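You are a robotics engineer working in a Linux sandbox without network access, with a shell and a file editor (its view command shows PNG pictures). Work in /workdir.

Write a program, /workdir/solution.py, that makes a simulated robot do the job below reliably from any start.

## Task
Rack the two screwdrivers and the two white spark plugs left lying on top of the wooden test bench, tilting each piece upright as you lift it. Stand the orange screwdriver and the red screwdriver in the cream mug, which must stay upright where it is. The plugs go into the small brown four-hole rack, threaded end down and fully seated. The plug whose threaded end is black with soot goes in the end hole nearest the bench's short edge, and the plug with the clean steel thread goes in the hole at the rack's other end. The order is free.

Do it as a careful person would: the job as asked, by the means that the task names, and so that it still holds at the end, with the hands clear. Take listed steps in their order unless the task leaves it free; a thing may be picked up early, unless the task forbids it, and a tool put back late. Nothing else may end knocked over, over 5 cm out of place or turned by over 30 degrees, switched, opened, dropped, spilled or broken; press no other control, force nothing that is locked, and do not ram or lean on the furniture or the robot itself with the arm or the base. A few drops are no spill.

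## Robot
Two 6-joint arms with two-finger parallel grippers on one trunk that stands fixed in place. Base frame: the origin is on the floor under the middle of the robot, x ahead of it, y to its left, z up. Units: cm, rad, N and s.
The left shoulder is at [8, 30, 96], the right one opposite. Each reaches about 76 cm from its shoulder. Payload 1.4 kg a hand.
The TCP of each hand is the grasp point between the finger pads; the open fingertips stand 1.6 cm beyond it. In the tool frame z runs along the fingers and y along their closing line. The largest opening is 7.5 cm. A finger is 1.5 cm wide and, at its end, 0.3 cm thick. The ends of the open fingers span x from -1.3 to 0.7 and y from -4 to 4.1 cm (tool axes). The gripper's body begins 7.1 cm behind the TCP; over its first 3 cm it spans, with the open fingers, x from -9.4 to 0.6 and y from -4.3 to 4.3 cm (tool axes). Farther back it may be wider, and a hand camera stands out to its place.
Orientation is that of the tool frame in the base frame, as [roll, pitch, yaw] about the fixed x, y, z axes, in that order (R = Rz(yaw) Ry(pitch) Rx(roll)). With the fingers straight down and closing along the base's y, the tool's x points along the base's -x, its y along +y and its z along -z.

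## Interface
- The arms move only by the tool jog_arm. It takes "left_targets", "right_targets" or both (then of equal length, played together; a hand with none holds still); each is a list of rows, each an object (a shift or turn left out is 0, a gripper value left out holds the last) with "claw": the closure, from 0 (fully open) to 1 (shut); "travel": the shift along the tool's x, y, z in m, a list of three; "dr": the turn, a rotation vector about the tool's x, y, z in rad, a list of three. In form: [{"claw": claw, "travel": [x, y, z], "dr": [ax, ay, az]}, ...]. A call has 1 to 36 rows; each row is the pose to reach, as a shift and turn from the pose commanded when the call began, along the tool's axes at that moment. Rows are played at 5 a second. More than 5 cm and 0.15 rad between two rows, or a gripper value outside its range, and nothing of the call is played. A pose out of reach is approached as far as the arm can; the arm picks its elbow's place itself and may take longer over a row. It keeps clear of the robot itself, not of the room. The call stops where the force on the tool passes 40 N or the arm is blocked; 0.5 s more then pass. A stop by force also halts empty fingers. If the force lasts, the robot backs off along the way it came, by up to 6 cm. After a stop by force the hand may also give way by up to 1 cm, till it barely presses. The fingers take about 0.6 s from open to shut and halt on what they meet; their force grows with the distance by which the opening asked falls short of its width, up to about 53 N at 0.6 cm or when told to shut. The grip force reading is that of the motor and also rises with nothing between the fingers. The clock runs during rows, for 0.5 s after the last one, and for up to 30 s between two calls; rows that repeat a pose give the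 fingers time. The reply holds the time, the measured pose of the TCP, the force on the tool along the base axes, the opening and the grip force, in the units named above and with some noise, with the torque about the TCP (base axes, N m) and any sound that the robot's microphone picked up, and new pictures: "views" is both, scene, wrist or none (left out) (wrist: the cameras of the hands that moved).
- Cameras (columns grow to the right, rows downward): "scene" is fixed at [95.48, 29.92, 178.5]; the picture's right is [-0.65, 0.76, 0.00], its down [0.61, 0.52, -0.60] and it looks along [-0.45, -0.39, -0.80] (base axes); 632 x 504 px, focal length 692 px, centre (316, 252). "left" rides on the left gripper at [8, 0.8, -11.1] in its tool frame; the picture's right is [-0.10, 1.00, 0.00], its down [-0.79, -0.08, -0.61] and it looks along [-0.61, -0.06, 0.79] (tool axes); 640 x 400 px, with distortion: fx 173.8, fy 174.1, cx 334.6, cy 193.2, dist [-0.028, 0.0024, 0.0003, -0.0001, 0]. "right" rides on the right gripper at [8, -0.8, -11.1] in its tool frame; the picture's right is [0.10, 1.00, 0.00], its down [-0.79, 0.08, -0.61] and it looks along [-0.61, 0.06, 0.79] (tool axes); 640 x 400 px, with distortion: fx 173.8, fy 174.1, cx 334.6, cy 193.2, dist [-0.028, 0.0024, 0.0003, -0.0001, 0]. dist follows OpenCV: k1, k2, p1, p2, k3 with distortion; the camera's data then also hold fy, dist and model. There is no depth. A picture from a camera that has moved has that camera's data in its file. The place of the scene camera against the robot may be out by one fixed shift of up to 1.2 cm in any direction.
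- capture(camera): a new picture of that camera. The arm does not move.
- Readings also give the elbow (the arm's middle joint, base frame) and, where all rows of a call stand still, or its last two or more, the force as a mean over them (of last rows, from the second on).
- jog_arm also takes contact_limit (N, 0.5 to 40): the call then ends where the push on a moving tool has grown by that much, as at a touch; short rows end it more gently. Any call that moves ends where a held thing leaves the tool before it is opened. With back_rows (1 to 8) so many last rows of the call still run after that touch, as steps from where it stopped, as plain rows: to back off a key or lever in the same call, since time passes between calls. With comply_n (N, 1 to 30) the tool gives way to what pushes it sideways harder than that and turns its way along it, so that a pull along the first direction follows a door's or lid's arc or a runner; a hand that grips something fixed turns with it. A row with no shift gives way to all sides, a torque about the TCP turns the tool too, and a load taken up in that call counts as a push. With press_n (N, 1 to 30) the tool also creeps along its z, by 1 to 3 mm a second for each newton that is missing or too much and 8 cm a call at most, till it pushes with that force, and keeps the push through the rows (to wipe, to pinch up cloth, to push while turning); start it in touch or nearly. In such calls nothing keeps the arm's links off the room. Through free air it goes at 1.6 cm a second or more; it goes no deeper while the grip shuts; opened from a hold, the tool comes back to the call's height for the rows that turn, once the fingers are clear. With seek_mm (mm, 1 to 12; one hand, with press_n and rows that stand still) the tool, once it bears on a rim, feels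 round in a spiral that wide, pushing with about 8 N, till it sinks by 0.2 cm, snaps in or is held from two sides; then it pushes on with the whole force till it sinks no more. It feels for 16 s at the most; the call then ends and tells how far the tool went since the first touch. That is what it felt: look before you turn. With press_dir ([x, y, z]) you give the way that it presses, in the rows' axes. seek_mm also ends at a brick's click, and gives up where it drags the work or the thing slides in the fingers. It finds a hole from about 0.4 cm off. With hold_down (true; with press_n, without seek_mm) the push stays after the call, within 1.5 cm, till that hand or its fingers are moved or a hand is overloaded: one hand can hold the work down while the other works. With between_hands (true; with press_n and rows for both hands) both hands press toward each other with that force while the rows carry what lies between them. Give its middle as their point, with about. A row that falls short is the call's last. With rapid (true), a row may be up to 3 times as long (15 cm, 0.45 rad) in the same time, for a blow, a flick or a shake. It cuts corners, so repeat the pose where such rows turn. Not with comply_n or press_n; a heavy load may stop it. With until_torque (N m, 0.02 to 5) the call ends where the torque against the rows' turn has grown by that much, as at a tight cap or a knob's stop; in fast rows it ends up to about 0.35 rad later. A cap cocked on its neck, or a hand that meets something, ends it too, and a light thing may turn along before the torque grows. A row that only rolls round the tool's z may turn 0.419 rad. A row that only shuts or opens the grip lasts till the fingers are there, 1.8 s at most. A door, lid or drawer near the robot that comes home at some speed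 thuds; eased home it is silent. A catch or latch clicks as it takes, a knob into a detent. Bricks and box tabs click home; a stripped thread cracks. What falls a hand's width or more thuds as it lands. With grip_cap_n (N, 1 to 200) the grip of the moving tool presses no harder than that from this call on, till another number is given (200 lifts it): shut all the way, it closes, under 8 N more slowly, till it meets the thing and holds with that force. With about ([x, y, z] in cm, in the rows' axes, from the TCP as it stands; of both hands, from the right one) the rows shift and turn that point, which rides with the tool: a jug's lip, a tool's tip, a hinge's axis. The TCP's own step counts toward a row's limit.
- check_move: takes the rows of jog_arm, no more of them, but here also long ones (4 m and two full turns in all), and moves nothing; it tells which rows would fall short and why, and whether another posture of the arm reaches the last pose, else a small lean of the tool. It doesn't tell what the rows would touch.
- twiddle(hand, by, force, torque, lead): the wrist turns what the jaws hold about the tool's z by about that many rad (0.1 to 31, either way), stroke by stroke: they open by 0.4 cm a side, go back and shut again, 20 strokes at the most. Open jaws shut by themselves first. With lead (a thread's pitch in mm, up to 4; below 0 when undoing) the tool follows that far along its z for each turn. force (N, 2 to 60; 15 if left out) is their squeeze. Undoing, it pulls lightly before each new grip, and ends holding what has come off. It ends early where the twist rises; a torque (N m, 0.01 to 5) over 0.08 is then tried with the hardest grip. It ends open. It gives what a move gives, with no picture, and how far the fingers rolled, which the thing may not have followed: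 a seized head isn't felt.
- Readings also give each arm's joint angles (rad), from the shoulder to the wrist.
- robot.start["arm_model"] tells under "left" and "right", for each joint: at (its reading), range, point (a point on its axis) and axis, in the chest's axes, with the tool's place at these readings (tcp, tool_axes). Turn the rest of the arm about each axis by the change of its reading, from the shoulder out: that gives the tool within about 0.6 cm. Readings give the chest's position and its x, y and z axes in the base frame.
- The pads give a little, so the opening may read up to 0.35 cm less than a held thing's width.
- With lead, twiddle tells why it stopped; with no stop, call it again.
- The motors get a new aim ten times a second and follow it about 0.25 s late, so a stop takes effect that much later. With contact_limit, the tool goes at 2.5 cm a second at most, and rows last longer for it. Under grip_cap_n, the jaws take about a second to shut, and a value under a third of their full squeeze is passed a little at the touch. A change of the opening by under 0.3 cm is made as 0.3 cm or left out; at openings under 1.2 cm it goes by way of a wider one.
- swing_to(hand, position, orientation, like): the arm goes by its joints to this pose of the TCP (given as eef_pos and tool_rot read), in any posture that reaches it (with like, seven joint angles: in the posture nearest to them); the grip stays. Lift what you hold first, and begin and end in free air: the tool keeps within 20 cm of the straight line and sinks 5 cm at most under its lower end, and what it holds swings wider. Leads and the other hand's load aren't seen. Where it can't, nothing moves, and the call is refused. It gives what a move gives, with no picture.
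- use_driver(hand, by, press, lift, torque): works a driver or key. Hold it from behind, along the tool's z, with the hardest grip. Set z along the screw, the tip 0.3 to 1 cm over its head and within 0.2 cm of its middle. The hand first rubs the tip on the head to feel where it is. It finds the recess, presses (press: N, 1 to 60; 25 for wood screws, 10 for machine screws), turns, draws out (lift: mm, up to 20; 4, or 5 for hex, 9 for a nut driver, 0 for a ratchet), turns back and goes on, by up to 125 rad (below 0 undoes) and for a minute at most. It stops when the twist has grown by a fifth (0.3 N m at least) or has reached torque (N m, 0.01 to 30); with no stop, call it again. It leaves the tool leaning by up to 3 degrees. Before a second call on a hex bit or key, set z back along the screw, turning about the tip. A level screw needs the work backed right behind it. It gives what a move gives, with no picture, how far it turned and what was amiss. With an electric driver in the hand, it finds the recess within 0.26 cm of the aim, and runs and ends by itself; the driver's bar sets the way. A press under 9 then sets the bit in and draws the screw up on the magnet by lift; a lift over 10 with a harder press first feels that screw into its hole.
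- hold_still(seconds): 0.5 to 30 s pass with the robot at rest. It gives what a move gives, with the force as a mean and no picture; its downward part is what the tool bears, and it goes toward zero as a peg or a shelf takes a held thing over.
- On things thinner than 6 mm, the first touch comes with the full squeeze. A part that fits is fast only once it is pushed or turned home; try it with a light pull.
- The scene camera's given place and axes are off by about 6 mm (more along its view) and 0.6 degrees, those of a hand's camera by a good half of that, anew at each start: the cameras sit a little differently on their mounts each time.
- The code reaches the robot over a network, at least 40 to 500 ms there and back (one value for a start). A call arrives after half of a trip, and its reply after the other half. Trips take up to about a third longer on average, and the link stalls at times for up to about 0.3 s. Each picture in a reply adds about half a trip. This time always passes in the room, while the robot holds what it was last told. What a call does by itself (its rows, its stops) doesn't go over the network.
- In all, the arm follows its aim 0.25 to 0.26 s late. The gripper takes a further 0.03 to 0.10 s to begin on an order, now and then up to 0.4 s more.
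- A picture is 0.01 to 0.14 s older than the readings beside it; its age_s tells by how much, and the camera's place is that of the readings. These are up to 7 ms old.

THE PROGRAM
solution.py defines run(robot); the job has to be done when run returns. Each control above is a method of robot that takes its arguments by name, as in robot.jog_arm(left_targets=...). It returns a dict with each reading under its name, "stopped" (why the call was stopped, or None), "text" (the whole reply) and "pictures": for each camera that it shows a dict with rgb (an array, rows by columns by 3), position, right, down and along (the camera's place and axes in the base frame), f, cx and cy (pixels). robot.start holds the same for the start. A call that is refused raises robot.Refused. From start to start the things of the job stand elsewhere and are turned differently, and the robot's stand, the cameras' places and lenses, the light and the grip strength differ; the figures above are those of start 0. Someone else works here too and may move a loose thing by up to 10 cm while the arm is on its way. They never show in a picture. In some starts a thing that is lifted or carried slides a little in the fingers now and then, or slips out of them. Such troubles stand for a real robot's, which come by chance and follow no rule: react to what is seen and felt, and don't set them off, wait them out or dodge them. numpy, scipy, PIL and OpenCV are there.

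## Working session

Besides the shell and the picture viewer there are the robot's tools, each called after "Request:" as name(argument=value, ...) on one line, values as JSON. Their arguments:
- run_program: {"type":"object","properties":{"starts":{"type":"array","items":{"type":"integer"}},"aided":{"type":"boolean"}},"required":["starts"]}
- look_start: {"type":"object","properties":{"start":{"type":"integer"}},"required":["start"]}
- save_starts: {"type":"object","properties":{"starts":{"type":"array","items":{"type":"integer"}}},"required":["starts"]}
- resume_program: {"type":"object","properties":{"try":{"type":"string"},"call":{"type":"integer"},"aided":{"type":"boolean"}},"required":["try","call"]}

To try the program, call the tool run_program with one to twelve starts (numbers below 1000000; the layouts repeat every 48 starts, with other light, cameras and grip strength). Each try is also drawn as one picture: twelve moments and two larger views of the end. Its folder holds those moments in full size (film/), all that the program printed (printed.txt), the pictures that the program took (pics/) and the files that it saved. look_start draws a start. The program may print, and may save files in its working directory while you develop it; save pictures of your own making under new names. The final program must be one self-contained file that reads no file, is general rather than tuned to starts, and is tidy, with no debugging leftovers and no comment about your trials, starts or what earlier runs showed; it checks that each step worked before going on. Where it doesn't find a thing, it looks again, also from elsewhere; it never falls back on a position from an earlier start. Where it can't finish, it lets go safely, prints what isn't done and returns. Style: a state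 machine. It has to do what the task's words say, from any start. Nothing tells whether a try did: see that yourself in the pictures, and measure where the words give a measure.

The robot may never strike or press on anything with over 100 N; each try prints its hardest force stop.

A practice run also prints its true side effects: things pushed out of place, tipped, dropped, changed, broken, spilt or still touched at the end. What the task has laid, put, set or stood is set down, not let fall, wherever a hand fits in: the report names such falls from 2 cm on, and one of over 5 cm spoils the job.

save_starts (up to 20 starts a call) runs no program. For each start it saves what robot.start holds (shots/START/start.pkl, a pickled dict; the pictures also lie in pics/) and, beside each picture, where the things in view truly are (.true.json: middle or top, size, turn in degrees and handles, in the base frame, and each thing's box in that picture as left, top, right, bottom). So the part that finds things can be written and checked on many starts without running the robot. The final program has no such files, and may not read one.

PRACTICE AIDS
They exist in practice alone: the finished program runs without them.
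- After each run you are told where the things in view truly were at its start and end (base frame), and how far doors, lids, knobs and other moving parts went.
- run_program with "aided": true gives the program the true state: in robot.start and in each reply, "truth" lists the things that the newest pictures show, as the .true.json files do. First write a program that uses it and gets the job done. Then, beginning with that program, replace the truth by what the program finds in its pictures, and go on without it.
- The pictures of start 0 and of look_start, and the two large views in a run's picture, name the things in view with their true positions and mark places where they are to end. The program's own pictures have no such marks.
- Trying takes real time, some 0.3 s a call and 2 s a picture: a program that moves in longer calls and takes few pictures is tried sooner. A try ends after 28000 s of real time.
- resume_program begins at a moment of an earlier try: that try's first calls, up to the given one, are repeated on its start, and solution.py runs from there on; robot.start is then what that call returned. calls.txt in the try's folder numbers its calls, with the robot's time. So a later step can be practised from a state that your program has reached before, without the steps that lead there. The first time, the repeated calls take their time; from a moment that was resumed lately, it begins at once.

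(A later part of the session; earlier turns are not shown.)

```bash
cd /workdir/dev; cat src/2_calibration.py
```

```text
# ----------------------------------------------------------------------------------------------
# Cameras and their calibration
# ----------------------------------------------------------------------------------------------

class Camera:
    """A picture with the lens and the pose it was taken from."""

    def __init__(self, name, picture):
        self.name, self.rgb = name, np.asarray(picture["rgb"])[..., :3].astype(np.float32)
        self.pose = frame(np.array(picture["position"], float), np.array(picture["along"], float),
                          np.array(picture["right"], float))
        self.focal = np.array([picture["f"], picture.get("fy", picture["f"])], float)
        self.centre = np.array([picture["cx"], picture["cy"]], float)
        self.distortion = np.array(picture.get("dist", np.zeros(5)), float)

    @property
    def eye(self):
        return self.pose[:3, 3]

    def at(self, pose):
        moved = copy.copy(self)
        moved.pose = pose
        return moved

    def distort(self, flat):
        k1, k2, p1, p2, k3 = self.distortion
        r2 = dot(flat, flat)[..., None]
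        tangential = np.array([p2, p1])
        return flat * (1 + r2 * (k1 + r2 * (k2 + r2 * k3)) + 2 * dot(flat, tangential)[..., None]) + r2 * tangential

    def project(self, points):
        local = (points - self.eye) @ self.pose[:3, :3]
        flat = np.clip(local[..., :2] / np.maximum(local[..., 2:], 1e-3), -3, 3)
        return self.distort(flat) * self.focal + self.centre

    def rays(self, pixels):
        seen = (np.asarray(pixels, float) - self.centre) / self.focal
        flat = seen
        for _ in range(8):
            flat = flat + seen - self.distort(flat)
        return np.concatenate([flat, np.ones_like(flat[..., :1])], -1) @ self.pose[:3, :3].T

    def on_plane(self, pixels, height):
        rays = self.rays(pixels)
        return self.eye + rays * (height - self.eye[2]) / np.minimum(rays[..., 2:], -1e-3)

    def frames(self, points):
        """Which points fall within the picture."""
        pixels = self.project(points)
        inside = ((pixels > 1) & (pixels < np.array(self.rgb.shape[1::-1]) - 2)).all(-1)
        return inside & (unit(points - self.eye) @ self.pose[:3, 2] > 0.4)

    def shows(self, points):
        """Which points fall within the picture and well clear of the camera's own hand."""
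        across, down = np.moveaxis((self.project(points) - self.centre) / self.focal, -1, 0)
        hand = (down > -0.2) & (np.abs(across) < np.minimum(0.55 + 0.9 * down, 0.85))
        return self.frames(points) & ~(hand & (self.name != "scene"))


def blur(image, sigma):
    return cv2.GaussianBlur(image, (0, 0), sigma)


def sample(image, pixels):
    """Image values at (column, row) positions of any array shape."""
    flat = np.asarray(pixels, np.float32).reshape(-1, 2)
    padded = np.resize(flat, (-(-len(flat) // 1024), 1024, 2))
    values = cv2.remap(image, padded, None, cv2.INTER_LINEAR)
    return values.reshape((-1,) + image.shape[2:])[:len(flat)].reshape(np.shape(pixels)[:-1] + image.shape[2:])


CELL = 0.2
GRID = np.stack(combinations(np.arange(30, 100, CELL), np.arange(-55, 40, CELL), [BENCH]), -1)
GRID = GRID.reshape(round(70 / CELL), -1, 3)
GRAIN_BANDS = ((0.8, 3.0), (0.4, 1.5), (0.17, 0.8))
GRAIN_WEIGHTS = np.array([(0.6, 1.0), (1.0, 0.8), (1.0, 0.3)])


def cell_of(points):
    """The (column, row) of places in images laid over GRID."""
    return (points[..., 1::-1] - GRID[0, 0, 1::-1]) / CELL


def grain(camera):
    """The wood's pattern in brightness and hue, and its weight, over GRID; from coarse to fine."""
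    pixels = camera.project(GRID)
    distance = length(GRID - camera.eye)
    depth = (GRID - camera.eye) @ camera.pose[:3, 2]
    footprint = distance * np.abs(depth) / (camera.eye[2] - BENCH) / camera.focal[0] + 1e-6
    soften = np.clip(CELL / footprint / 3 - 0.3, 0, 1)[..., None].astype(np.float32)
    top = sample(camera.rgb, pixels) * (1 - soften) + sample(blur(camera.rgb, 1.3), pixels) * soften
    logs = np.log(top + 4)
    light, smooth = logs.mean(2), blur(logs, 1.0)
    warm, yellow = smooth[..., 0] - smooth[..., 1], smooth[..., 1] - smooth[..., 2]
    wood = camera.shows(GRID) & (top.max(2) < 250) & (smooth.mean(2) > 3.6)
    wood &= (warm > 0.08) & (warm < 0.5) & (yellow > 0.08) & (yellow < 0.65)
    edges = np.hypot(*np.gradient(blur(light, 0.8))) > 0.075
    wood &= cv2.dilate(edges.astype(np.uint8), np.ones((5, 5))) == 0
    wood = cv2.morphologyEx(wood.astype(np.uint8), cv2.MORPH_OPEN, np.ones((7, 7)))
    wood = cv2.erode(wood, np.ones((3, 3))).astype(np.float32)
    channels = np.dstack([light, logs[..., 0] - logs[..., 2]])

    def mean(values, width):
        return blur(values * wood[..., None], width / CELL) / (blur(wood, width / CELL)[..., None] + 1e-4)

    layers = []
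    for fine, coarse in GRAIN_BANDS:
        band = (mean(channels, fine) - mean(channels, coarse)) * wood[..., None]
        band = np.clip(band / np.sqrt(mean(band * band, 2.5 * coarse) + 0.004 ** 2), -2.5, 2.5)
        weight = wood * np.clip(1.5 - footprint / (3.5 * fine), 0, 1)
        layers.append(np.dstack([band, weight]).astype(np.float32))
    return layers


def nudged(pose, step):
    """Camera poses after a small turn about the eye and a shift, both along the base axes."""
    return pose_of(turn_of(step[..., :3]) @ pose[..., :3, :3], pose[..., :3, 3] + step[..., 3:])


def nudge_between(start, end):
    return np.concatenate([rotvec_of(end[..., :3, :3] @ start[:3, :3].T), end[..., :3, 3] - start[:3, 3]], -1)


class BenchMap:
    """The wood grain as the scene camera shows it; hand cameras find their pose against it."""

    def __init__(self, camera):
        self.camera = camera
        self.layers = []
        for layer in grain(camera):
            inner = cv2.erode((layer[..., 2] > 0).astype(np.uint8), np.ones((3, 3)))[..., None]
            slopes = np.dstack(np.gradient(layer[..., :2], CELL, axis=(0, 1))) * inner
            self.layers.append((layer, slopes.astype(np.float32)))
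        self.place(camera.pose)

    def place(self, scene_pose):
        """Take a better pose of the scene camera into account."""
        corners = GRID[[0, 0, -1, -1], [0, -1, 0, -1]]
        cells = cell_of(self.camera.on_plane(self.camera.at(scene_pose).project(corners), BENCH))
        self.warp = cv2.getPerspectiveTransform(corners[:, :2].astype(np.float32), cells.astype(np.float32))
        self.eye = scene_pose[:3, 3]

    def compare(self, band, patch, poses, with_scene=False):
        """For each pose: the correlation, its significance and the normal equations for a nudge."""
        rays, seen, weight, share = patch
        rays = rays @ np.swapaxes(poses[:, :3, :3], 1, 2)
        rays *= (BENCH - poses[:, None, 2:3, 3]) / np.minimum(rays[..., 2:], -0.3)
        points = poses[:, None, :3, 3] + rays
        cells = cv2.perspectiveTransform(np.ascontiguousarray(points[..., :2]), self.warp)
        known, slopes = (sample(image, cells) for image in self.layers[band])
        weight = (weight * known[..., 2] * share)[..., None] * GRAIN_WEIGHTS[band]
        known = known[..., :2]
        match = (weight * seen * known).sum((1, 2)) / np.sqrt(
            (weight * seen ** 2).sum((1, 2)) * (weight * known ** 2).sum((1, 2)) + 1e-9)

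        def sensitivity(ray):
            gx, gy = slopes[..., :2], slopes[..., 2:]
            gz = -(gx * ray[..., 0:1] + gy * ray[..., 1:2]) / np.minimum(ray[..., 2:], -1e-3)
            slope = np.stack([gx, gy, gz], -1)
            return np.concatenate([np.cross(ray[:, :, None], slope), slope], -1).reshape(len(poses), -1, 6)

        jacobian = sensitivity(rays)
        if with_scene:
            jacobian = np.concatenate([jacobian, -sensitivity(points - self.eye)], -1)
        gain = np.clip(match, 0.3, 1)[:, None, None]
        error = (seen - gain * known).reshape(len(poses), -1, 1)
        weighted = jacobian * (weight.reshape(error.shape) / (1 + error ** 2 / 4))
        information = 0.8 * gain * np.swapaxes(weighted, 1, 2) @ jacobian
        return match, match * np.sqrt(weight.sum((1, 2))), information, (weighted * error).sum(1)

    @staticmethod
    def patch(camera, layers, band, count):
        """Some of the wood that a camera sees: its rays, pattern, weights and independent share."""
        values = layers[band].reshape(-1, 3)
        usable = np.flatnonzero(values[:, 2] > 0.2)
        if len(usable) < 400:
            return None
        chosen = np.random.default_rng(0).choice(usable, min(count, len(usable)), replace=False)
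        rays = (GRID.reshape(-1, 3)[chosen] - camera.eye) @ camera.pose[:3, :3]
        share = len(usable) * (CELL / (5 * GRAIN_BANDS[band][0])) ** 2 / len(chosen)
        return rays, values[chosen, :2], values[chosen, 2], share

    def locate(self, camera, covariance):
        """The pose that fits a picture and what it tells of both cameras' nudges; None if none fits."""
        prior = np.linalg.inv(covariance)
        lost = np.trace(covariance[:3, :3]) > 0.03 ** 2
        steps = np.random.default_rng(1).multivariate_normal(np.zeros(6), covariance, 60 if lost else 8)
        steps[0] = 0
        poses = nudged(camera.pose, steps)
        layers, laid_from = grain(camera), camera
        for band, count, keep in ((0, 500, 14), (1, 1500, 4), (2, 4000, 1), (2, 8000, 1))[0 if lost else 1:]:
            if lost and len(poses) == 1:
                laid_from = camera.at(poses[0])
                layers = grain(laid_from)
            patch = self.patch(laid_from, layers, band, count)
            if patch is None:
                return None
            for _ in range(8):
                _, significance, information, pull = self.compare(band, patch, poses)
                off = nudge_between(camera.pose, poses)
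                poses = nudged(poses, np.linalg.solve(information + prior, (pull - off @ prior)[..., None])[..., 0])
            poses = poses[np.argsort(dot(off @ prior, off) - significance * np.abs(significance))[:keep]]
        match, significance, information, pull = self.compare(2, patch, poses, with_scene=True)
        self.last = (match[0], significance[0])  # dev
        if match[0] < 0.42 or significance[0] < 6:
            return None
        return poses[0], information[0], pull[0]


FINGER_BACK = np.array([(0.56, 4.06, 1.48), (0.55, 4.13, 1.17), (0.54, 4.33, 0.15), (0.53, 4.50, -0.88),
                        (0.51, 4.89, -1.91), (0.50, 5.35, -2.94), (0.49, 5.80, -3.97), (0.47, 6.24, -4.99)])
FINGER_BELLY = np.array([(-0.86, 3.86, 1.48), (-1.19, 3.86, 1.07), (-2.00, 3.86, 0.25), (-2.67, 3.86, -0.78),
                         (-3.36, 3.86, -1.81), (-3.99, 3.86, -2.83)])


def finger_shift(camera, light):
    """How far a hand camera sits from its stated place, told by the outline of the open fingers.

    The camera's pose is in the tool frame, and light is the log brightness with the bench behind.
    """
    def contrast(shifts):
        total = 0
        for mirror, (edge, outward) in itertools.product((1, -1), ((FINGER_BACK, 1), (FINGER_BELLY, -1))):
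            corners = camera.project(edge * [1, mirror, 1] - shifts[:, None])
            steps = np.diff(corners, axis=1)
            normals = unit(steps)[..., ::-1] * [1, -1] * mirror * outward
            for part in (0.17, 0.5, 0.83):
                pixels = corners[:, :-1] + part * steps
                total = total + (sample(image, pixels + normals) - sample(image, pixels - normals)).sum(1)
        return total

    shift = np.zeros(3)
    for sigma, spread in ((2.0, 0.4), (0.7, 0.1)):
        image = blur(light, sigma)
        shift, _ = climb(contrast, shift, [spread] * 3, count=240)
    return shift


class Calibration:
    """A Kalman filter for the scene camera's pose and for what the arms' readings leave out."""

    PARTS = {"offset": [0.03] * 6, "sag": [0.012] * 6, "play": [0.003] * 6,
             "camera turn": [0.006] * 3, "camera shift": [0.35] * 3, "base shift": [0.15] * 3}
    SCENE_SPREAD = [0.008] * 3 + [1.0] * 3
    PICTURE_NOISE = np.diag([0.001] * 3 + [0.04] * 3 + [0.0] * 6) ** 2

    def __init__(self, scene, mounts):
        self.map, self.mounts = BenchMap(scene), mounts
        spread, self.index = list(self.SCENE_SPREAD), {}
        for side, (part, sigmas) in itertools.product(SIDES, self.PARTS.items()):
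            self.index[side, part] = np.arange(len(sigmas)) + len(spread)
            spread += sigmas
        self.state, self.covariance = np.zeros(len(spread)), np.diag(spread) ** 2
        self.seen_at = {side: np.zeros(6) for side in SIDES}

    def part(self, side, name):
        return self.state[self.index[side, name]]

    def scene_pose(self):
        return nudged(self.map.camera.pose, self.state[:6])

    def freeze_scene(self):
        """Keep the scene camera's pose from now on, so that places once measured stay valid."""
        self.absorb(np.eye(6, len(self.state)), np.diag(1e4 / np.diag(self.covariance)[:6]), np.zeros(6))

    def play_left(self, side, q):
        """The share of the joints' play that still holds this far from the last picture."""
        return np.exp(-length(q - self.seen_at[side]) / 0.8)

    def joint_error(self, side, q):
        return (self.part(side, "offset") + self.part(side, "sag") * joint_load(side, q)
                + self.part(side, "play") * self.play_left(side, q)[..., None])

    def chain(self, side, q):
        """The true chain of an arm whose joints read q."""
        tool, points, axes = chain(side, q + self.joint_error(side, q))
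        shift = self.part(side, "base shift")
        return shifted(tool, shift), points + shift, axes

    def joints(self, side, pose):
        """What the joints read when the tool truly has this pose."""
        true = solve(side, shifted(pose, -self.part(side, "base shift")))
        q = true - self.joint_error(side, true - self.part(side, "offset"))
        return np.where(true[..., 2:3] > ELBOW_BEND + 0.1, q, true)

    def camera_pose(self, side, q):
        """A hand camera's true pose, and how a change of the state would nudge it."""
        tool, points, axes = self.chain(side, q)
        mount = np.concatenate([self.part(side, "camera turn"), self.part(side, "camera shift")])
        pose = tool @ nudged(self.mounts[side], mount)
        joints = np.hstack([axes, np.cross(axes, pose[:3, 3] - points)]).T
        turned, nothing = tool[:3, :3], np.zeros((3, 3))
        effects = {"offset": joints, "sag": joints * joint_load(side, q), "play": joints,
                   "camera turn": np.vstack([turned, nothing]), "camera shift": np.vstack([nothing, turned]),
                   "base shift": np.vstack([nothing, np.eye(3)])}
        jacobian = np.zeros((6, len(self.state)))
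        for part, effect in effects.items():
            jacobian[:, self.index[side, part]] = effect
        return pose, jacobian

    def absorb(self, jacobian, information, pull):
        spread = self.covariance @ jacobian.T
        gain = spread @ np.linalg.inv(np.eye(len(pull)) + information @ jacobian @ spread)
        self.state = self.state + gain @ pull
        self.covariance = self.covariance - gain @ information @ spread.T
        self.covariance = (self.covariance + self.covariance.T) / 2

    def see_fingers(self, cameras):
        side = cameras[0].name
        light = np.mean([np.log(camera.rgb[..., 0] + 20) for camera in cameras], 0)
        shift = finger_shift(cameras[0].at(self.mounts[side]), light)
        jacobian = np.zeros((3, len(self.state)))
        jacobian[:, self.index[side, "camera shift"]] = np.eye(3)
        jacobian[:, self.index[side, "camera turn"]] = skew(self.mounts[side][:3, 3] + UP)
        information = np.eye(3) / 0.05 ** 2
        self.absorb(jacobian, information, information @ (shift - jacobian @ self.state))

    def see_bench(self, camera, q):
        """Learn from a hand camera's picture taken at readings q; tells whether the grain matched."""
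        side = camera.name
        play, kept = self.index[side, "play"], self.play_left(side, q)
        self.state[play] *= kept
        self.covariance[play] *= kept
        self.covariance[:, play] *= kept
        self.covariance[play, play] += (1 - kept ** 2) * np.square(self.PARTS["play"])
        self.seen_at[side] = q
        expected, jacobian = self.camera_pose(side, q)
        doubt = jacobian @ self.covariance @ jacobian.T + self.PICTURE_NOISE[:6, :6] + self.covariance[:6, :6]
        found = self.map.locate(camera.at(expected), 2 * doubt)
        if found is None:
            return False
        pose, information, pull = found
        off = nudge_between(expected, pose)
        self.innovation = off  # dev
        if off @ np.linalg.solve(doubt, off) > 30:
            self.covariance[play, play] += 0.012 ** 2
        pull = pull + information[:, :6] @ off
        soften = np.linalg.inv(np.eye(12) + information @ self.PICTURE_NOISE)
        self.absorb(np.vstack([jacobian, np.eye(6, len(self.state))]), soften @ information, soften @ pull)
        self.map.place(self.scene_pose())
        return True
```

```bash
cd /workdir/dev; cat src/3_find.py
```

```text
# ----------------------------------------------------------------------------------------------
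# Finding things in pictures
# ----------------------------------------------------------------------------------------------

RED, ORANGE, WHITE, METAL, CREAM = range(5)


def ramp(value, none, full):
    return np.clip((value - none) / (full - none), 0, 1)


def wood_colour(cameras):
    """The bench top's colour as this camera renders it, from pictures whose pose is known."""
    middle = GRID[75:225:3, 150:350:3]
    colours = np.concatenate([sample(camera.rgb, camera.project(middle))[camera.shows(middle)]
                              for camera in cameras])
    return np.median(colours, 0)


class View:
    """A placed camera's picture, read against the wood's colour, and the spheres that may block it."""

    def __init__(self, camera, wood, blockers=np.zeros((0, 4))):
        self.camera, self.blockers = camera, blockers[length(blockers[:, :3] - camera.eye) > blockers[:, 3] + 3.5]
        self.shade = (camera.rgb / wood.mean()).astype(np.float32)
        self.light = np.log(self.shade.mean(2) + 0.1)
        red, green, blue = np.moveaxis(np.log((blur(camera.rgb, 0.6) + 8) / (wood + 8)), -1, 0)
        warm, yellow = red - green, green - blue
        pale = -(warm + yellow) / np.log((wood[0] + 8) / (wood[2] + 8))
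        self.looks = np.dstack([
            ramp(warm, 0.2, 0.5) * ramp(yellow, 0.05, -0.1),
            ramp(warm, 0.08, 0.24) * ramp(yellow, -0.06, 0.08) * ramp(red, -0.7, -0.3),
            ramp(pale, 0.3, 0.6) * ramp(blue, 0.35, 0.8),
            ramp(pale, 0.15, 0.55),
            ramp(warm, -0.04, -0.14) * ramp(blue, -0.4, 0.1)]).astype(np.float32)

    def pixel_size(self, points):
        return length(points - self.camera.eye) / self.camera.focal[0]

    def clear(self, points):
        """Which of these points the camera can see."""
        sight = points - self.camera.eye
        centres = self.blockers[:, :3] - self.camera.eye
        along = np.minimum(unit(sight) @ centres.T, length(sight)[..., None])
        miss = dot(centres, centres) - 2 * along * (unit(sight) @ centres.T) + along ** 2
        return self.camera.frames(points) & (miss > self.blockers[:, 3] ** 2).all(-1)


class Shape:
    """A round thing along z from its lower end: parts of (from, to, radius, radius, look, weight)."""

    def __init__(self, parts, step):
        self.parts = parts
        limbs, ends = [], []
        for i, (low, high, first, last, look, weight) in enumerate(parts):
            count = max(2, round((high - low) / step))
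            for share, side in itertools.product((np.arange(count) + 0.5) / count, (-1, 1)):
                radius = first + share * (last - first)
                limbs.append((low + share * (high - low), radius, radius, side * np.pi / 2, 0, look, weight))
            below = parts[i - 1][3] if i else 0
            above = parts[i + 1][2] if i + 1 < len(parts) else 0
            for height, radius, other, outward in ((low, first, below, -1), (high, last, above, 1)):
                for angle in (-0.6, 0, 0.6) if other < radius or look == WHITE else ():
                    ends.append((height, radius, other, angle, outward, look, weight))
        self.height, self.radius, self.other, self.angle, self.outward, look, self.weight = np.array(limbs + ends).T
        self.look = look.astype(int)

    def outline(self, poses, eye):
        """Points on the edges that an eye sees, and the directions that lead out of each part there."""
        axis = poses[:, None, :3, 2]
        centres = poses[:, None, :3, 3] + self.height[:, None] * axis
        toward = unit(eye - centres)
        tilt = dot(toward, axis)
        side = unit(np.cross(axis, toward))
        facing = tilt * self.outward > 0
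        radius = np.where(facing == (self.other < self.radius), self.radius, np.maximum(self.radius, self.other))
        front = np.where(facing & (self.other < self.radius), -1, 1) * np.cos(self.angle)
        points = centres + radius[..., None] * (front[..., None] * np.cross(side, axis)
                                                + np.sin(self.angle)[:, None] * side)
        lengthwise = self.outward[:, None] * unit(axis - tilt[..., None] * toward)
        return points, np.where(self.outward[:, None] == 0, np.sign(self.angle)[:, None] * side, lengthwise)

    def evidence(self, view, poses, reach):
        """For each pose and edge point: how the looks change across it, and how sharp an edge it is."""
        points, normals = self.outline(poses, view.camera.eye)
        reach = np.maximum(reach, 1.1 * view.pixel_size(points))
        inner = view.camera.project(points - normals * np.minimum(reach, self.radius)[..., None])
        outer = view.camera.project(points + normals * reach[..., None])
        looks = (sample(view.looks, inner) - sample(view.looks, outer))[:, np.arange(len(self.look)), self.look]
        return looks, np.log1p(length(sample(view.shade, inner) - sample(view.shade, outer)) / 0.2)

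    def visible(self, view, pose):
        return self.weight * view.clear(self.outline(pose[None], view.camera.eye)[0][0])


PLUG = Shape([(0.0, 1.9, 0.7, 0.7, METAL, 1.0), (1.9, 3.0, 0.9, 0.9, METAL, 1.0), (3.0, 4.1, 1.08, 1.08, METAL, 0.6),
              (4.1, 7.5, 0.72, 0.5, WHITE, 1.3), (7.5, 8.5, 0.3, 0.3, METAL, 0.5)], 0.5)
DRIVERS = {look: Shape([(0.0, 7.0, 0.25, 0.3, METAL, 0.6), (7.0, 17.0, 1.4, 1.4, look, 1.0)], 1.1)
           for look in (RED, ORANGE)}
MUG_RADIUS, MUG_HEIGHT, MUG_BORE, MUG_FLOOR = 3.9, 9.5, 3.5, 1.0
MUG = Shape([(0.0, MUG_HEIGHT, MUG_RADIUS, MUG_RADIUS, CREAM, 1.0)], 1.3)


def varied(pose, pivot, steps):
    """A thing's pose after shifts along its own axes and tilts about a point on its z axis."""
    turns = turn_of(np.c_[steps[:, 3:], np.zeros(len(steps))])
    return pose @ pose_of(turns, steps[:, :3] + pivot * (UP - turns[..., 2]))


def fit(shape, views, pose, pivot, spread, reaches=(0.4, 0.0), trust=0.02):
    """The pose near this one that the views bear out best, and how well they do (0 to 1)."""
    spread = np.array(spread, float)
    free = np.flatnonzero(spread)
    views = [(view, shape.visible(view, pose)) for view in views]
    views = [(view, seen / shape.weight.sum()) for view, seen in views if seen.sum() > 0.25 * shape.weight.sum()]
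    if not views:
        return pose, 0.0

    def poses_for(draws):
        return varied(pose, pivot, draws @ np.diag(spread)[free])

    def score(draws):
        total = -trust * dot(draws, draws)
        for view, weight in views:
            looks, edges = shape.evidence(view, poses_for(draws), reach)
            total = total + (looks * (2.0 if reach else 0.5) + edges) @ weight
        return total

    best = np.zeros(len(free))
    for stage, reach in enumerate(reaches):
        best, _ = climb(score, best, np.full(len(free), 0.3 if stage else 1.0), rounds=7, count=96)
    found = poses_for(best[None])
    return found[0], max(shape.evidence(view, found, 0.3)[0][0] @ weight / max(weight.sum(), 0.6)
                         for view, weight in views)


def search(shape, view, poses, count):
    """The few of many poses that a view bears out best, no two of them alike."""
    if not len(poses):
        return []
    scores = shape.evidence(view, poses, 0.6)[0] @ shape.weight
    ends = carry(poses, np.outer([0, shape.parts[-1][1]], UP))
    chosen = []
    while len(chosen) < count and scores.max() > 0.1 * shape.weight.sum():
        best = np.argmax(scores)
        chosen.append(poses[best])
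        scores[length(ends - ends[best]).max(1) < 4] = 0
    return chosen


def rim_evidence(view, centres, inside, outside):
    """How much brighter a level rim is than what lies within and without, at points all round it."""
    outward = level(np.linspace(0, 2 * np.pi, 20, endpoint=False))
    middle = centres[..., None, :] + outward * (inside + outside) / 2
    normal = unit(np.cross(np.cross(UP, outward), view.camera.eye - middle))
    normal *= np.sign(dot(normal, outward))[..., None] * 1.1 * view.pixel_size(middle)[..., None]
    half = outward * (outside - inside) / 2

    def step(edge, across):
        return (sample(view.light, view.camera.project(edge - across))
                - sample(view.light, view.camera.project(edge + across)))

    return step(middle - half, -normal), step(middle + half, normal), middle


SLEEVE_BORE, SLEEVE_RADIUS, HOLE_PITCH = 1.2, 1.8, 5.0
HOLE_FLOOR, SLEEVE_TOP = BENCH + 1.2, BENCH + 3.6
HOLES = np.outer(np.arange(4) * HOLE_PITCH, [1.0, 0.0, 0.0])


def sleeve_evidence(view, centres):
    within, without, points = rim_evidence(view, centres, SLEEVE_BORE, SLEEVE_RADIUS)
    return np.tanh(within) + 0.3 * np.tanh(without), points


def mug_evidence(view, centres):
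    within, without, points = rim_evidence(view, centres, MUG_BORE, MUG_RADIUS)
    pale = sample(view.looks, view.camera.project(points))[..., CREAM]
    return (np.tanh(within / 0.25) + np.tanh(without / 0.25)) * (0.15 + 0.35 * pale), points


def fit_rims(evidence, views, centres_for, spread):
    """The parameters for which the views best bear out some rims, and how well they do (0 to 1)."""
    start = np.zeros(len(spread))
    views = [(view, view.clear(evidence(view, centres_for(start[None]))[1][0])) for view in views]
    views = [(view, seen / seen.size) for view, seen in views if seen.mean() > 0.2]
    if not views:
        return start, 0.0

    def scores(draws):
        return np.array([(evidence(view, centres_for(draws))[0] * seen).sum((1, 2)) for view, seen in views])

    best, _ = climb(lambda draws: scores(draws).sum(0), start, spread, rounds=9, count=96)
    return best, max(score / max(seen.sum(), 0.5) for score, (_, seen) in zip(scores(best[None])[:, 0], views))


def fit_rack(views, rack, spread=0.4):
    """Refine the rack's pose: its origin is the mouth of the hole nearest the robot's end of the bench."""
    def poses_for(draws):
        return rack @ pose_of(spin(2, draws[:, 3]), draws[:, :3])

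    best, quality = fit_rims(sleeve_evidence, views, lambda draws: carry(poses_for(draws), HOLES),
                             [spread, spread, 0.2 * spread, 0.04 * spread])
    return poses_for(best[None])[0], quality


def fit_mug(views, rim, spread=0.6):
    """Refine the place of the middle of the mug's rim."""
    best, quality = fit_rims(mug_evidence, views, lambda draws: rim + (draws @ np.eye(2, 3))[:, None], [spread] * 2)
    return rim + best @ np.eye(2, 3), quality


def response(evidence, view, height):
    """How like a rim each place at that height looks, over every other cell of GRID."""
    centres = GRID[::2, ::2] + (height - BENCH) * UP
    seen = view.clear(centres)
    scores = np.zeros(seen.shape, np.float32)
    if seen.any():
        scores[seen] = evidence(view, centres[seen])[0].mean(-1)
    return centres, scores


def search_rack(view):
    centres, scores = response(sleeve_evidence, view, SLEEVE_TOP)
    scores = cv2.dilate(scores, np.ones((2, 2)))
    best = (-np.inf, None)
    for turn in np.radians(np.arange(-30, 31, 2)):
        row = np.array([sample(scores, cell_of(centres + hole * HOLE_PITCH * level(turn)) / 2) for hole in range(4)])
        total = row.mean(0) + row.min(0)
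        if total.max() > best[0]:
            best = (total.max(), frame(centres.reshape(-1, 3)[total.argmax()], UP, level(turn)))
    return best[1]


def search_mug(view, allowed):
    centres, scores = response(mug_evidence, view, BENCH + MUG_HEIGHT)
    return centres.reshape(-1, 3)[(scores * allowed(centres)).argmax()]


def handle_heading(views, rim):
    """Which way the mug's handle points."""
    turns = np.radians(np.arange(0, 360, 8))
    arc = np.array([(5.2, -1.5), (6.3, -2.1), (7.1, -3.3), (7.2, -4.6), (6.8, -5.9), (5.8, -6.8)])
    body = rim - np.outer([1.5, 4.0, 6.5], UP)
    total = np.zeros(len(turns))
    for view in views:
        points = [rim + arc[:, :1] * level(turns + aside)[:, None] + arc[:, 1:] * UP for aside in (0, -0.35, 0.35)]
        sight = unit(points[0] - view.camera.eye)
        apart = (length(np.cross(sight[..., None, :], body - view.camera.eye)) > MUG_RADIUS + 0.4).all(-1)
        on, left, right = (sample(view.looks, view.camera.project(p))[..., CREAM] for p in points)
        total += ((on - 0.25 * (left + right) - 0.35) * apart * view.clear(points[0])).sum(1)
    return turns[np.argmax(total + 0.5 * (np.roll(total, 1) + np.roll(total, -1)))]


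def thread_shade(view, pose):
    """How bright a plug's thread is beside its hexagon and insulator; None where it cannot be seen."""
    shades = []
    for low, high, radius in ((0.4, 1.5, 0.45), (2.2, 3.9, 0.6), (4.6, 6.2, 0.35)):
        heights, across = combinations(np.linspace(low, high, 6), np.linspace(-radius, radius, 7))
        points = carry(pose, np.outer(heights, UP))
        toward = unit(view.camera.eye - points)
        side = unit(np.cross(pose[:3, 2], toward))
        points += across[:, None] * side + radius * np.cross(side, pose[:3, 2])
        if view.clear(points).mean() < 0.8 or abs(toward[0] @ pose[:3, 2]) > 0.8:
            return None
        shades.append(np.log(sample(view.shade, view.camera.project(points))[:, 1].mean() + 0.02))
    return shades[0] - (shades[1] + shades[2]) / 2
```

```bash
cd /workdir/dev; cat src/4_plan.py
```

```text
# ----------------------------------------------------------------------------------------------
# The pieces, the room around them, and planning
# ----------------------------------------------------------------------------------------------

@dataclass(eq=False)
class Kind:
    """How one sort of piece lies and can be gripped; places along it count from its tip."""
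    rest: float             # height of its axis when it lies on the bench
    middle: float           # middle of its coloured part
    body: np.ndarray        # spheres that cover it
    stand_spots: tuple      # where to grip it to stand it up
    stand_leans: tuple      # and how far the fingers then lean toward its tip, in degrees
    carry_spots: tuple      # where to grip it to lay it elsewhere
    openings: tuple         # finger openings to come down with, the roomier one first
    widths: tuple           # least and most that the opening reads with it in the grip


def beads(heights, radii):
    return np.c_[np.outer(heights, UP), radii]


SPARK_PLUG = Kind(1.04, 5.0, beads([0.5, 1.4, 2.4, 3.5, 4.8, 5.7, 6.6, 7.3, 8.1],
                                   [0.8, 0.8, 1.0, 1.25, 0.75, 0.7, 0.6, 0.55, 0.4]),
                  (5.7,), (26, 31, 36), (3.5,), (3.8, 3.0), (0.55, 2.7))
SCREWDRIVER = Kind(1.3, 12.0, beads([0.3, 1.5, 2.7, 3.9, 5.1, 6.3, 8.2, 9.7, 11.2, 12.7, 14.2, 15.8],
                                    [0.4] * 6 + [1.55] * 6),
                   (12.0, 13.5), (-8, 2, 12, 22, 32), (11.5,), (5.2, 4.3), (2.0, 3.4))


@dataclass(eq=False)
class Piece:
    name: str
    kind: Kind
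    shape: Shape
    hole: int = None        # a plug's hole in the rack
    pose: np.ndarray = None  # origin at the tip, z toward the other end; None while it is not found
    placed: bool = False
    tries: int = 0

    def spheres(self, pose):
        return moved_spheres(pose, self.kind.body)


def moved_spheres(pose, spheres):
    centres = carry(pose, spheres[..., :3])
    return np.concatenate([centres, np.broadcast_to(spheres[..., 3:], centres.shape[:-1] + (1,))], -1)


FINGER = np.array([(x, thickness / 2, z, thickness / 2) for z, belly, back, thickness, count in (
    (1.42, -0.75, 0.45, 0.36, 3), (0.7, -1.5, 0.4, 0.5, 4), (-0.3, -2.4, 0.35, 0.65, 4),
    (-1.6, -3.5, 0.15, 1.0, 4), (-3.2, -4.9, -0.2, 1.7, 4), (-5.2, -7.0, -0.6, 2.6, 4))
    for x in np.linspace(belly, back, count)])
PALM = np.array([(x, y, -8.6, 1.9) for x in (-8.0, -5.6, -3.2, -0.8) for y in (-3.0, 0.0, 3.0)]
                + [(-4.4, 0, -12.5, 3.2), (-4.4, 0, -16.6, 3.6), (2.0, 0, -13, 1.5), (5.0, 0, -13, 1.5),
                   (8.7, 0, -12.0, 2.5)])
PAD = np.array([-0.3, 0.0, 1.0])


def finger_spheres(opening):
    one = FINGER + np.multiply.outer(opening, [0, 0.5, 0, 0])[..., None, :]
    return np.concatenate([one, one * [1, -1, 1, 1]], -2)


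def arm_spheres(tool, points):
    """Spheres over the gripper's body, the camera and the forearm."""
    elbow, knuckle, wrist = (points[..., i, :] for i in (2, 3, 4))
    links = np.stack([elbow + share * (knuckle - elbow) for share in (0, 0.2, 0.4, 0.6, 0.8, 1)] + [wrist], -2)
    return np.concatenate([moved_spheres(tool, PALM), np.insert(links, 3, 3.8, axis=-1)], -2)


# What is fixed beside the rack, in the rack's frame: middle, half sizes, corner radius, height.
FIXTURES = {"plug tester": ((10.0, 34.0), (17.0, 15.0), 0.5, 12.0), "tester's jar": ((10.0, 34.0), (15.0, 11.0), 0.5, 22.0),
            "hitch ball": ((22.5, 11.0), (0.0, 0.0), 3.2, 11.0), "lamps": ((44.0, -1.0), (12.5, 1.0), 3.2, 4.5)}
BENCH_EDGES = np.array([(-14.0, -43.0), (60.0, 18.0)])


class Room:
    """What a hand and its load keep clear of; each obstacle is grown by the least gap it needs."""

    def __init__(self, rack, rim, handle, pieces):
        self.rack, self.pieces, self.blocks = rack, pieces, []
        for name, (middle, half, radius, height) in FIXTURES.items():
            self.add(name, rack, middle, half, radius, BENCH + height, 0.8)
        self.add("rack", rack, (1.5 * HOLE_PITCH, 0), (11.7, 3.1), 0, HOLE_FLOOR, 0.4)
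        self.add("rack", rack, (1.5 * HOLE_PITCH, 0), (1.5 * HOLE_PITCH, 0), SLEEVE_RADIUS, SLEEVE_TOP, 0.4)
        if rim is not None:
            mug = frame(rim, UP, level(handle))
            self.add("mug", mug, (0, 0), (0, 0), MUG_RADIUS, rim[2], 0.6)
            self.add("mug", mug, (5.3, 0), (1.3, 0), 1.1, rim[2] - 1.0, 0.6)

    def add(self, name, pose, middle, half, radius, top, gap):
        origin = pose[:2, 3] + pose[:2, :2] @ middle
        self.blocks.append((name, origin, pose[:2, :2], np.array(half), radius + gap, top + gap))

    def clearance(self, spheres, skip=()):
        """The smallest gap between each set of spheres and the obstacles, the bench top aside."""
        least = np.full(spheres.shape[:-1], 4.0)
        for name, origin, axes, half, radius, top in self.blocks:
            if name not in skip:
                near = spheres[..., 2] - spheres[..., 3] < top + 4
                close = spheres[near]
                aside = length(np.maximum(np.abs((close[:, :2] - origin) @ axes) - half, 0)) - radius
                above = close[:, 2] - top
                gap = np.where((aside > 0) & (above > 0), np.hypot(aside, above), np.maximum(aside, above))
                least[near] = np.minimum(least[near], gap - close[:, 3])
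        for piece in self.pieces:
            if piece.name not in skip:
                body = piece.spheres(piece.pose)
                near = length(spheres[..., :3] - body[:, :3].mean(0)) < 13 + spheres[..., 3]
                close = spheres[near]
                gap = (length(close[:, None, :3] - body[:, :3]) - body[:, 3]).min(-1) - close[:, 3]
                least[near] = np.minimum(least[near], gap - 0.5 if piece.placed else 1.5 * gap + 0.3)
        return least.min(-1)

    def inside_edges(self, points):
        """How far within the working part of the bench top these points are."""
        local = (points[..., :2] - self.rack[:2, 3]) @ self.rack[:2, :2]
        return np.minimum(local - BENCH_EDGES[0], BENCH_EDGES[1] - local).min(-1)


def penalty(value, least, ample):
    return np.where(value < least, np.inf, 6 * (1 - ramp(value, least, ample)) ** 2)


def lowest(spheres):
    return (spheres[..., 2] - spheres[..., 3]).min(-1)


def lying(kind, middle, turn):
    """The pose of a piece on the bench with its coloured part here and its tip pointing that way."""
    tip = middle * [1, 1, 0] + (BENCH + kind.rest) * UP + kind.middle * level(turn)
    return frame(tip, -level(turn), -UP)


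def rolled(pose, angle):
    return pose @ pose_of(spin(2, angle), np.zeros(3))


def grip_on(pose, spot, lean, flip, opening):
    """The tool pose that takes a piece along its x axis, and how far the fingertips pass its axis."""
    turn = frame(np.zeros(3), level(0 * lean) * np.cos(lean)[..., None] - UP * np.sin(lean)[..., None],
                 -flip[..., None] * UP)[..., :3, :3]
    tool = pose @ pose_of(turn, spot[..., None] * UP - turn @ PAD)
    fingers = moved_spheres(tool, finger_spheres(opening))
    inward = pose[..., :3, 0]
    passed = (dot(fingers[..., :3] - pose[..., None, :3, 3], inward[..., None, :]) + fingers[..., 3]).max(-1)
    deeper = np.minimum((lowest(fingers) - BENCH - 0.15) / np.maximum(-inward[..., 2], 1e-3), 1.15 - passed)
    return shifted(tool, deeper[..., None] * inward), passed + deeper


@dataclass
class Grasp:
    cost: float
    side: str
    on_piece: np.ndarray    # the tool's pose in the piece's frame
    inward: np.ndarray      # the way the fingers come in, in the piece's frame
    opening: float


@dataclass
class Setdown:
    cost: float
    pose: np.ndarray        # where the piece is let go
    back: np.ndarray        # from there to where it hovers first
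    opening: float
    final: bool


HOVER = 4.5
RELAY_COST = 9.0


class Planner:
    """Chooses grips, places to let go and routes for one state of the room."""

    def __init__(self, calibration, room, rim):
        self.calibration, self.room, self.rim = calibration, room, rim

    def hand_clearance(self, side, q, opening, skip=()):
        tool, points, _ = self.calibration.chain(side, q)
        arm, fingers = arm_spheres(tool, points), moved_spheres(tool, finger_spheres(opening))
        gap = self.room.clearance(np.concatenate([arm, fingers], -2), skip)
        return np.minimum(gap, lowest(arm) - BENCH - 0.6)

    def reach_cost(self, side, tools, back, opening, skip=()):
        """The cost of tool poses that are come at from a hover; infinite where they cannot be."""
        cost = np.zeros(len(tools))
        back, opening = np.broadcast_to(back, (len(tools), 3)), np.broadcast_to(opening, len(tools))
        for share in (1, 0):
            rough = solve(side, shifted(tools, share * back))
            cost[joint_margin(rough) < -0.06] = np.inf
        for share in (1, 0):
            ok = np.flatnonzero(np.isfinite(cost))
            q = self.calibration.joints(side, shifted(tools[ok], share * back[ok]))
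            cost[ok] += 0.6 * penalty(joint_margin(q), 0.04, 0.22)
            q, ok = q[np.isfinite(cost[ok])], ok[np.isfinite(cost[ok])]
            cost[ok] += penalty(self.hand_clearance(side, q, opening[ok], skip), 0, 1.3)
        return cost

    def pick_cost(self, piece, side, poses, spot, lean, flip, opening):
        tools, passed = grip_on(poses, spot, lean, flip, opening)
        cost = self.reach_cost(side, tools, -HOVER * poses[..., :3, 0], opening, [piece.name])
        return cost + penalty(passed, 0.2, 0.85), tools

    def seats(self, piece):
        """Ways for a plug to stand in its hole."""
        seat = carry(self.room.rack, HOLES)[piece.hole] * [1, 1, 0] + HOLE_FLOOR * UP
        poses = frame(seat, UP, level(np.radians(np.arange(0, 360, 4))))
        return poses, np.tile((SLEEVE_TOP - HOLE_FLOOR + 1.5) * UP, (len(poses), 1)), np.zeros(len(poses))

    def stands(self, piece):
        """Ways for a screwdriver to stand in the mug, already leaning the way it will come to rest."""
        place, lean, askew = combinations(np.radians(np.arange(0, 360, 20)), np.radians([9, 19]), np.radians([-50, 0, 50]))
        toward = place + askew
        axis = UP * np.cos(lean)[:, None] + level(toward) * np.sin(lean)[:, None]
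        mouth = self.rim + 1.5 * level(place)
        tip = mouth - axis * (MUG_HEIGHT - MUG_FLOOR - 0.3) / axis[:, 2:]
        back = mouth - tip + 1.5 * axis
        upright = frame(tip, axis, level(toward))
        gap = np.min([self.room.clearance(piece.spheres(shifted(upright, share * back)), ["mug", piece.name])
                      for share in (0, 0.25, 0.5, 0.75, 1)], 0)
        wanted = [hole for hole in carry(self.room.rack, HOLES)[[0, 3]]]
        wanted += [other.pose[:3, 3] for other in self.room.pieces if not other.placed and other is not piece]
        crowding = length((self.rim + 5.5 * level(toward)[:, None] - wanted)[..., :2]).min(1)
        cost = penalty(gap, -1.6, 0.2) + np.abs(askew) + 6 * (lean - lean.min()) + 4 * ramp(crowding, 13, 5)
        best = np.argsort(cost)[:80]
        way, turn = combinations(best[np.isfinite(cost[best])], np.radians(np.arange(0, 360, 12)))
        return frame(tip[way], axis[way], level(turn)), back[way], cost[way]

    def final_setdown(self, piece, side, on_piece, ways=None):
        """The best way to put a piece that is held like this where it belongs."""
        poses, back, cost = ways or (self.stands(piece) if piece.hole is None else self.seats(piece))
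        opening = piece.kind.openings[0]
        if not len(poses):
            return Setdown(np.inf, None, None, opening, True)
        cost = cost + self.reach_cost(side, poses @ on_piece, back, opening, [piece.name])
        best = np.argmin(cost)
        return Setdown(cost[best], poses[best], back[best], opening, True)

    def final_grips(self, piece):
        """The grips from which a piece can be put in its place: side, spot, lean, flip and cost."""
        kind, grips = piece.kind, []
        ways = self.stands(piece) if piece.hole is None else self.seats(piece)
        flat = lying(kind, np.zeros(3), 0.0)
        for side, spot, lean, flip in itertools.product(SIDES, kind.stand_spots, np.radians(kind.stand_leans), (1, -1)):
            tool, _ = grip_on(flat, np.array(spot), np.array(lean), np.array(flip), kind.openings[0])
            cost = self.final_setdown(piece, side, np.linalg.inv(flat) @ tool, ways).cost
            if np.isfinite(cost):
                grips.append((side, spot, lean, flip, cost))
        return sorted(grips, key=lambda grip: grip[-1])

    def relays(self, piece, grips):
        """Free places to lay a piece, with the cost of the rest of its way from each."""
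        kind = piece.kind
        x, y, turn = combinations(np.arange(38, 62, 2.5), np.arange(-42, 26, 2.5), np.radians(np.arange(0, 360, 15)))
        poses = lying(kind, np.c_[x, y, 0 * x], turn)
        body = piece.spheres(poses)
        inside = self.room.inside_edges(body[..., :3])
        cost = penalty(inside[:, kind.body[:, 3] > 0.5].min(1), 2.5, 6.0) + penalty(inside.min(1), -3.0, 1.0) / 3
        cost += penalty(self.room.clearance(body, [piece.name]), 0.6, 2.5)
        poses, cost = poses[np.isfinite(cost)], cost[np.isfinite(cost)]
        onward = 40 + length(carry(poses, kind.middle * UP[None])[:, 0, :2] - [44, 0])
        for side, spot, lean, flip, last in [grip for side in SIDES for grip in [g for g in grips if g[0] == side][:4]]:
            pick, _ = self.pick_cost(piece, side, poses, np.array(spot), np.array(lean), np.array(flip), kind.openings[0])
            onward = np.minimum(onward, 1.5 * pick + last)
        best = np.argsort(cost + onward)[:250]
        return poses[best], (cost + onward)[best] + RELAY_COST

    def relay_setdown(self, piece, side, on_piece, relays):
        """The best way to lay down a piece that is held like this."""
        poses, cost = relays
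        opening = piece.kind.openings[0]
        if not len(poses):
            return Setdown(np.inf, None, None, opening, False)
        inward = heading(on_piece[:3, 2])
        way, roll = combinations(np.arange(len(poses)), np.unique(np.round([0.0, -inward], 1)))
        poses, cost = rolled(poses[way], roll), cost[way]
        fingers = moved_spheres(poses @ on_piece, finger_spheres(opening))
        drop = np.maximum(BENCH + 0.1 - lowest(fingers), 0.1)
        poses = shifted(poses, drop[:, None] * UP)
        cost = cost + penalty(-drop, -1.6, -0.2) + self.reach_cost(side, poses @ on_piece, HOVER * UP, opening, [piece.name])
        best = np.argmin(cost)
        return Setdown(cost[best], poses[best], HOVER * UP, opening, False)

    def grasps(self, piece, side, spots, leans, flips):
        """The best roll and opening for each of these grips on a piece where it is now."""
        upright = piece.pose[2, 2] > 0.7
        rolls = np.radians(np.arange(0, 360, 10) if upright else [0, -8, 8, -16, 16, -24, 24, -34, 34])
        which, roll, opening = combinations(np.arange(len(spots)), rolls, piece.kind.openings)
        poses = rolled(piece.pose, roll)
        cost, tools = self.pick_cost(piece, side, poses, spots[which], leans[which], flips[which], opening)
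        cost += (opening < piece.kind.openings[0]) * 1.0 + (not upright) * 5 * np.abs(roll)
        best = cost.reshape(len(spots), -1).argmin(1) + np.arange(len(spots)) * (len(cost) // len(spots))
        return [Grasp(cost[i], side, np.linalg.inv(piece.pose) @ tools[i], level(roll[i]), opening[i])
                for i in best if np.isfinite(cost[i])]

    def grasp(self, piece):
        """The grasp that begins the cheapest way of a piece to its place; None if there is no way."""
        grips, options = self.final_grips(piece), []
        for side, spot, lean, flip, last in grips:
            for grasp in self.grasps(piece, side, np.array([spot]), np.array([lean]), np.array([flip])):
                grasp.cost += last
                options.append(grasp)
        if grips and min((grasp.cost for grasp in options), default=np.inf) > RELAY_COST + grips[0][-1]:
            relays = self.relays(piece, grips)
            carrying = combinations(piece.kind.carry_spots, np.radians([-36, -24, -12, 0, 12, 24, 36]), [1, -1])
            for side in SIDES:
                for grasp in self.grasps(piece, side, *carrying):
                    grasp.cost += self.relay_setdown(piece, side, grasp.on_piece, relays).cost
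                    options.append(grasp)
        return min((grasp for grasp in options if np.isfinite(grasp.cost)), key=lambda g: g.cost, default=None)

    def route(self, side, start, goal, opening, load=None, skip=()):
        """Joint angles along a clear way between two postures, lifted at the shoulder as far as needed."""
        def gaps(path):
            tool = self.calibration.chain(side, path)[0]
            ends = moved_spheres(tool, finger_spheres(opening) if load is None else np.r_[finger_spheres(opening), load])
            return np.min([self.hand_clearance(side, path, opening, skip), self.room.clearance(ends, skip),
                           lowest(ends) - BENCH - 1.0], 0)

        first, last = gaps(np.array([start, goal]))
        options = []
        for before, after in sorted(itertools.product((0, 0.07, 0.15, 0.25, 0.4), repeat=2), key=sum):
            corners = [start, start - before * np.eye(6)[1], goal - after * np.eye(6)[1], goal]
            path = np.concatenate([np.linspace(a, b, 2 + int(np.abs(b - a).max() / 0.03))[1:]
                                   for a, b in zip(corners, corners[1:])])
            need = np.minimum.reduce([first + 6 * length(path - start), last + 6 * length(path - goal),
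                                      np.full(len(path), 2.5)])
            options.append(((gaps(path) - need).min(), corners))
            if options[-1][0] > -0.3:
                break
        return max(options, key=lambda option: option[0])[1]
```

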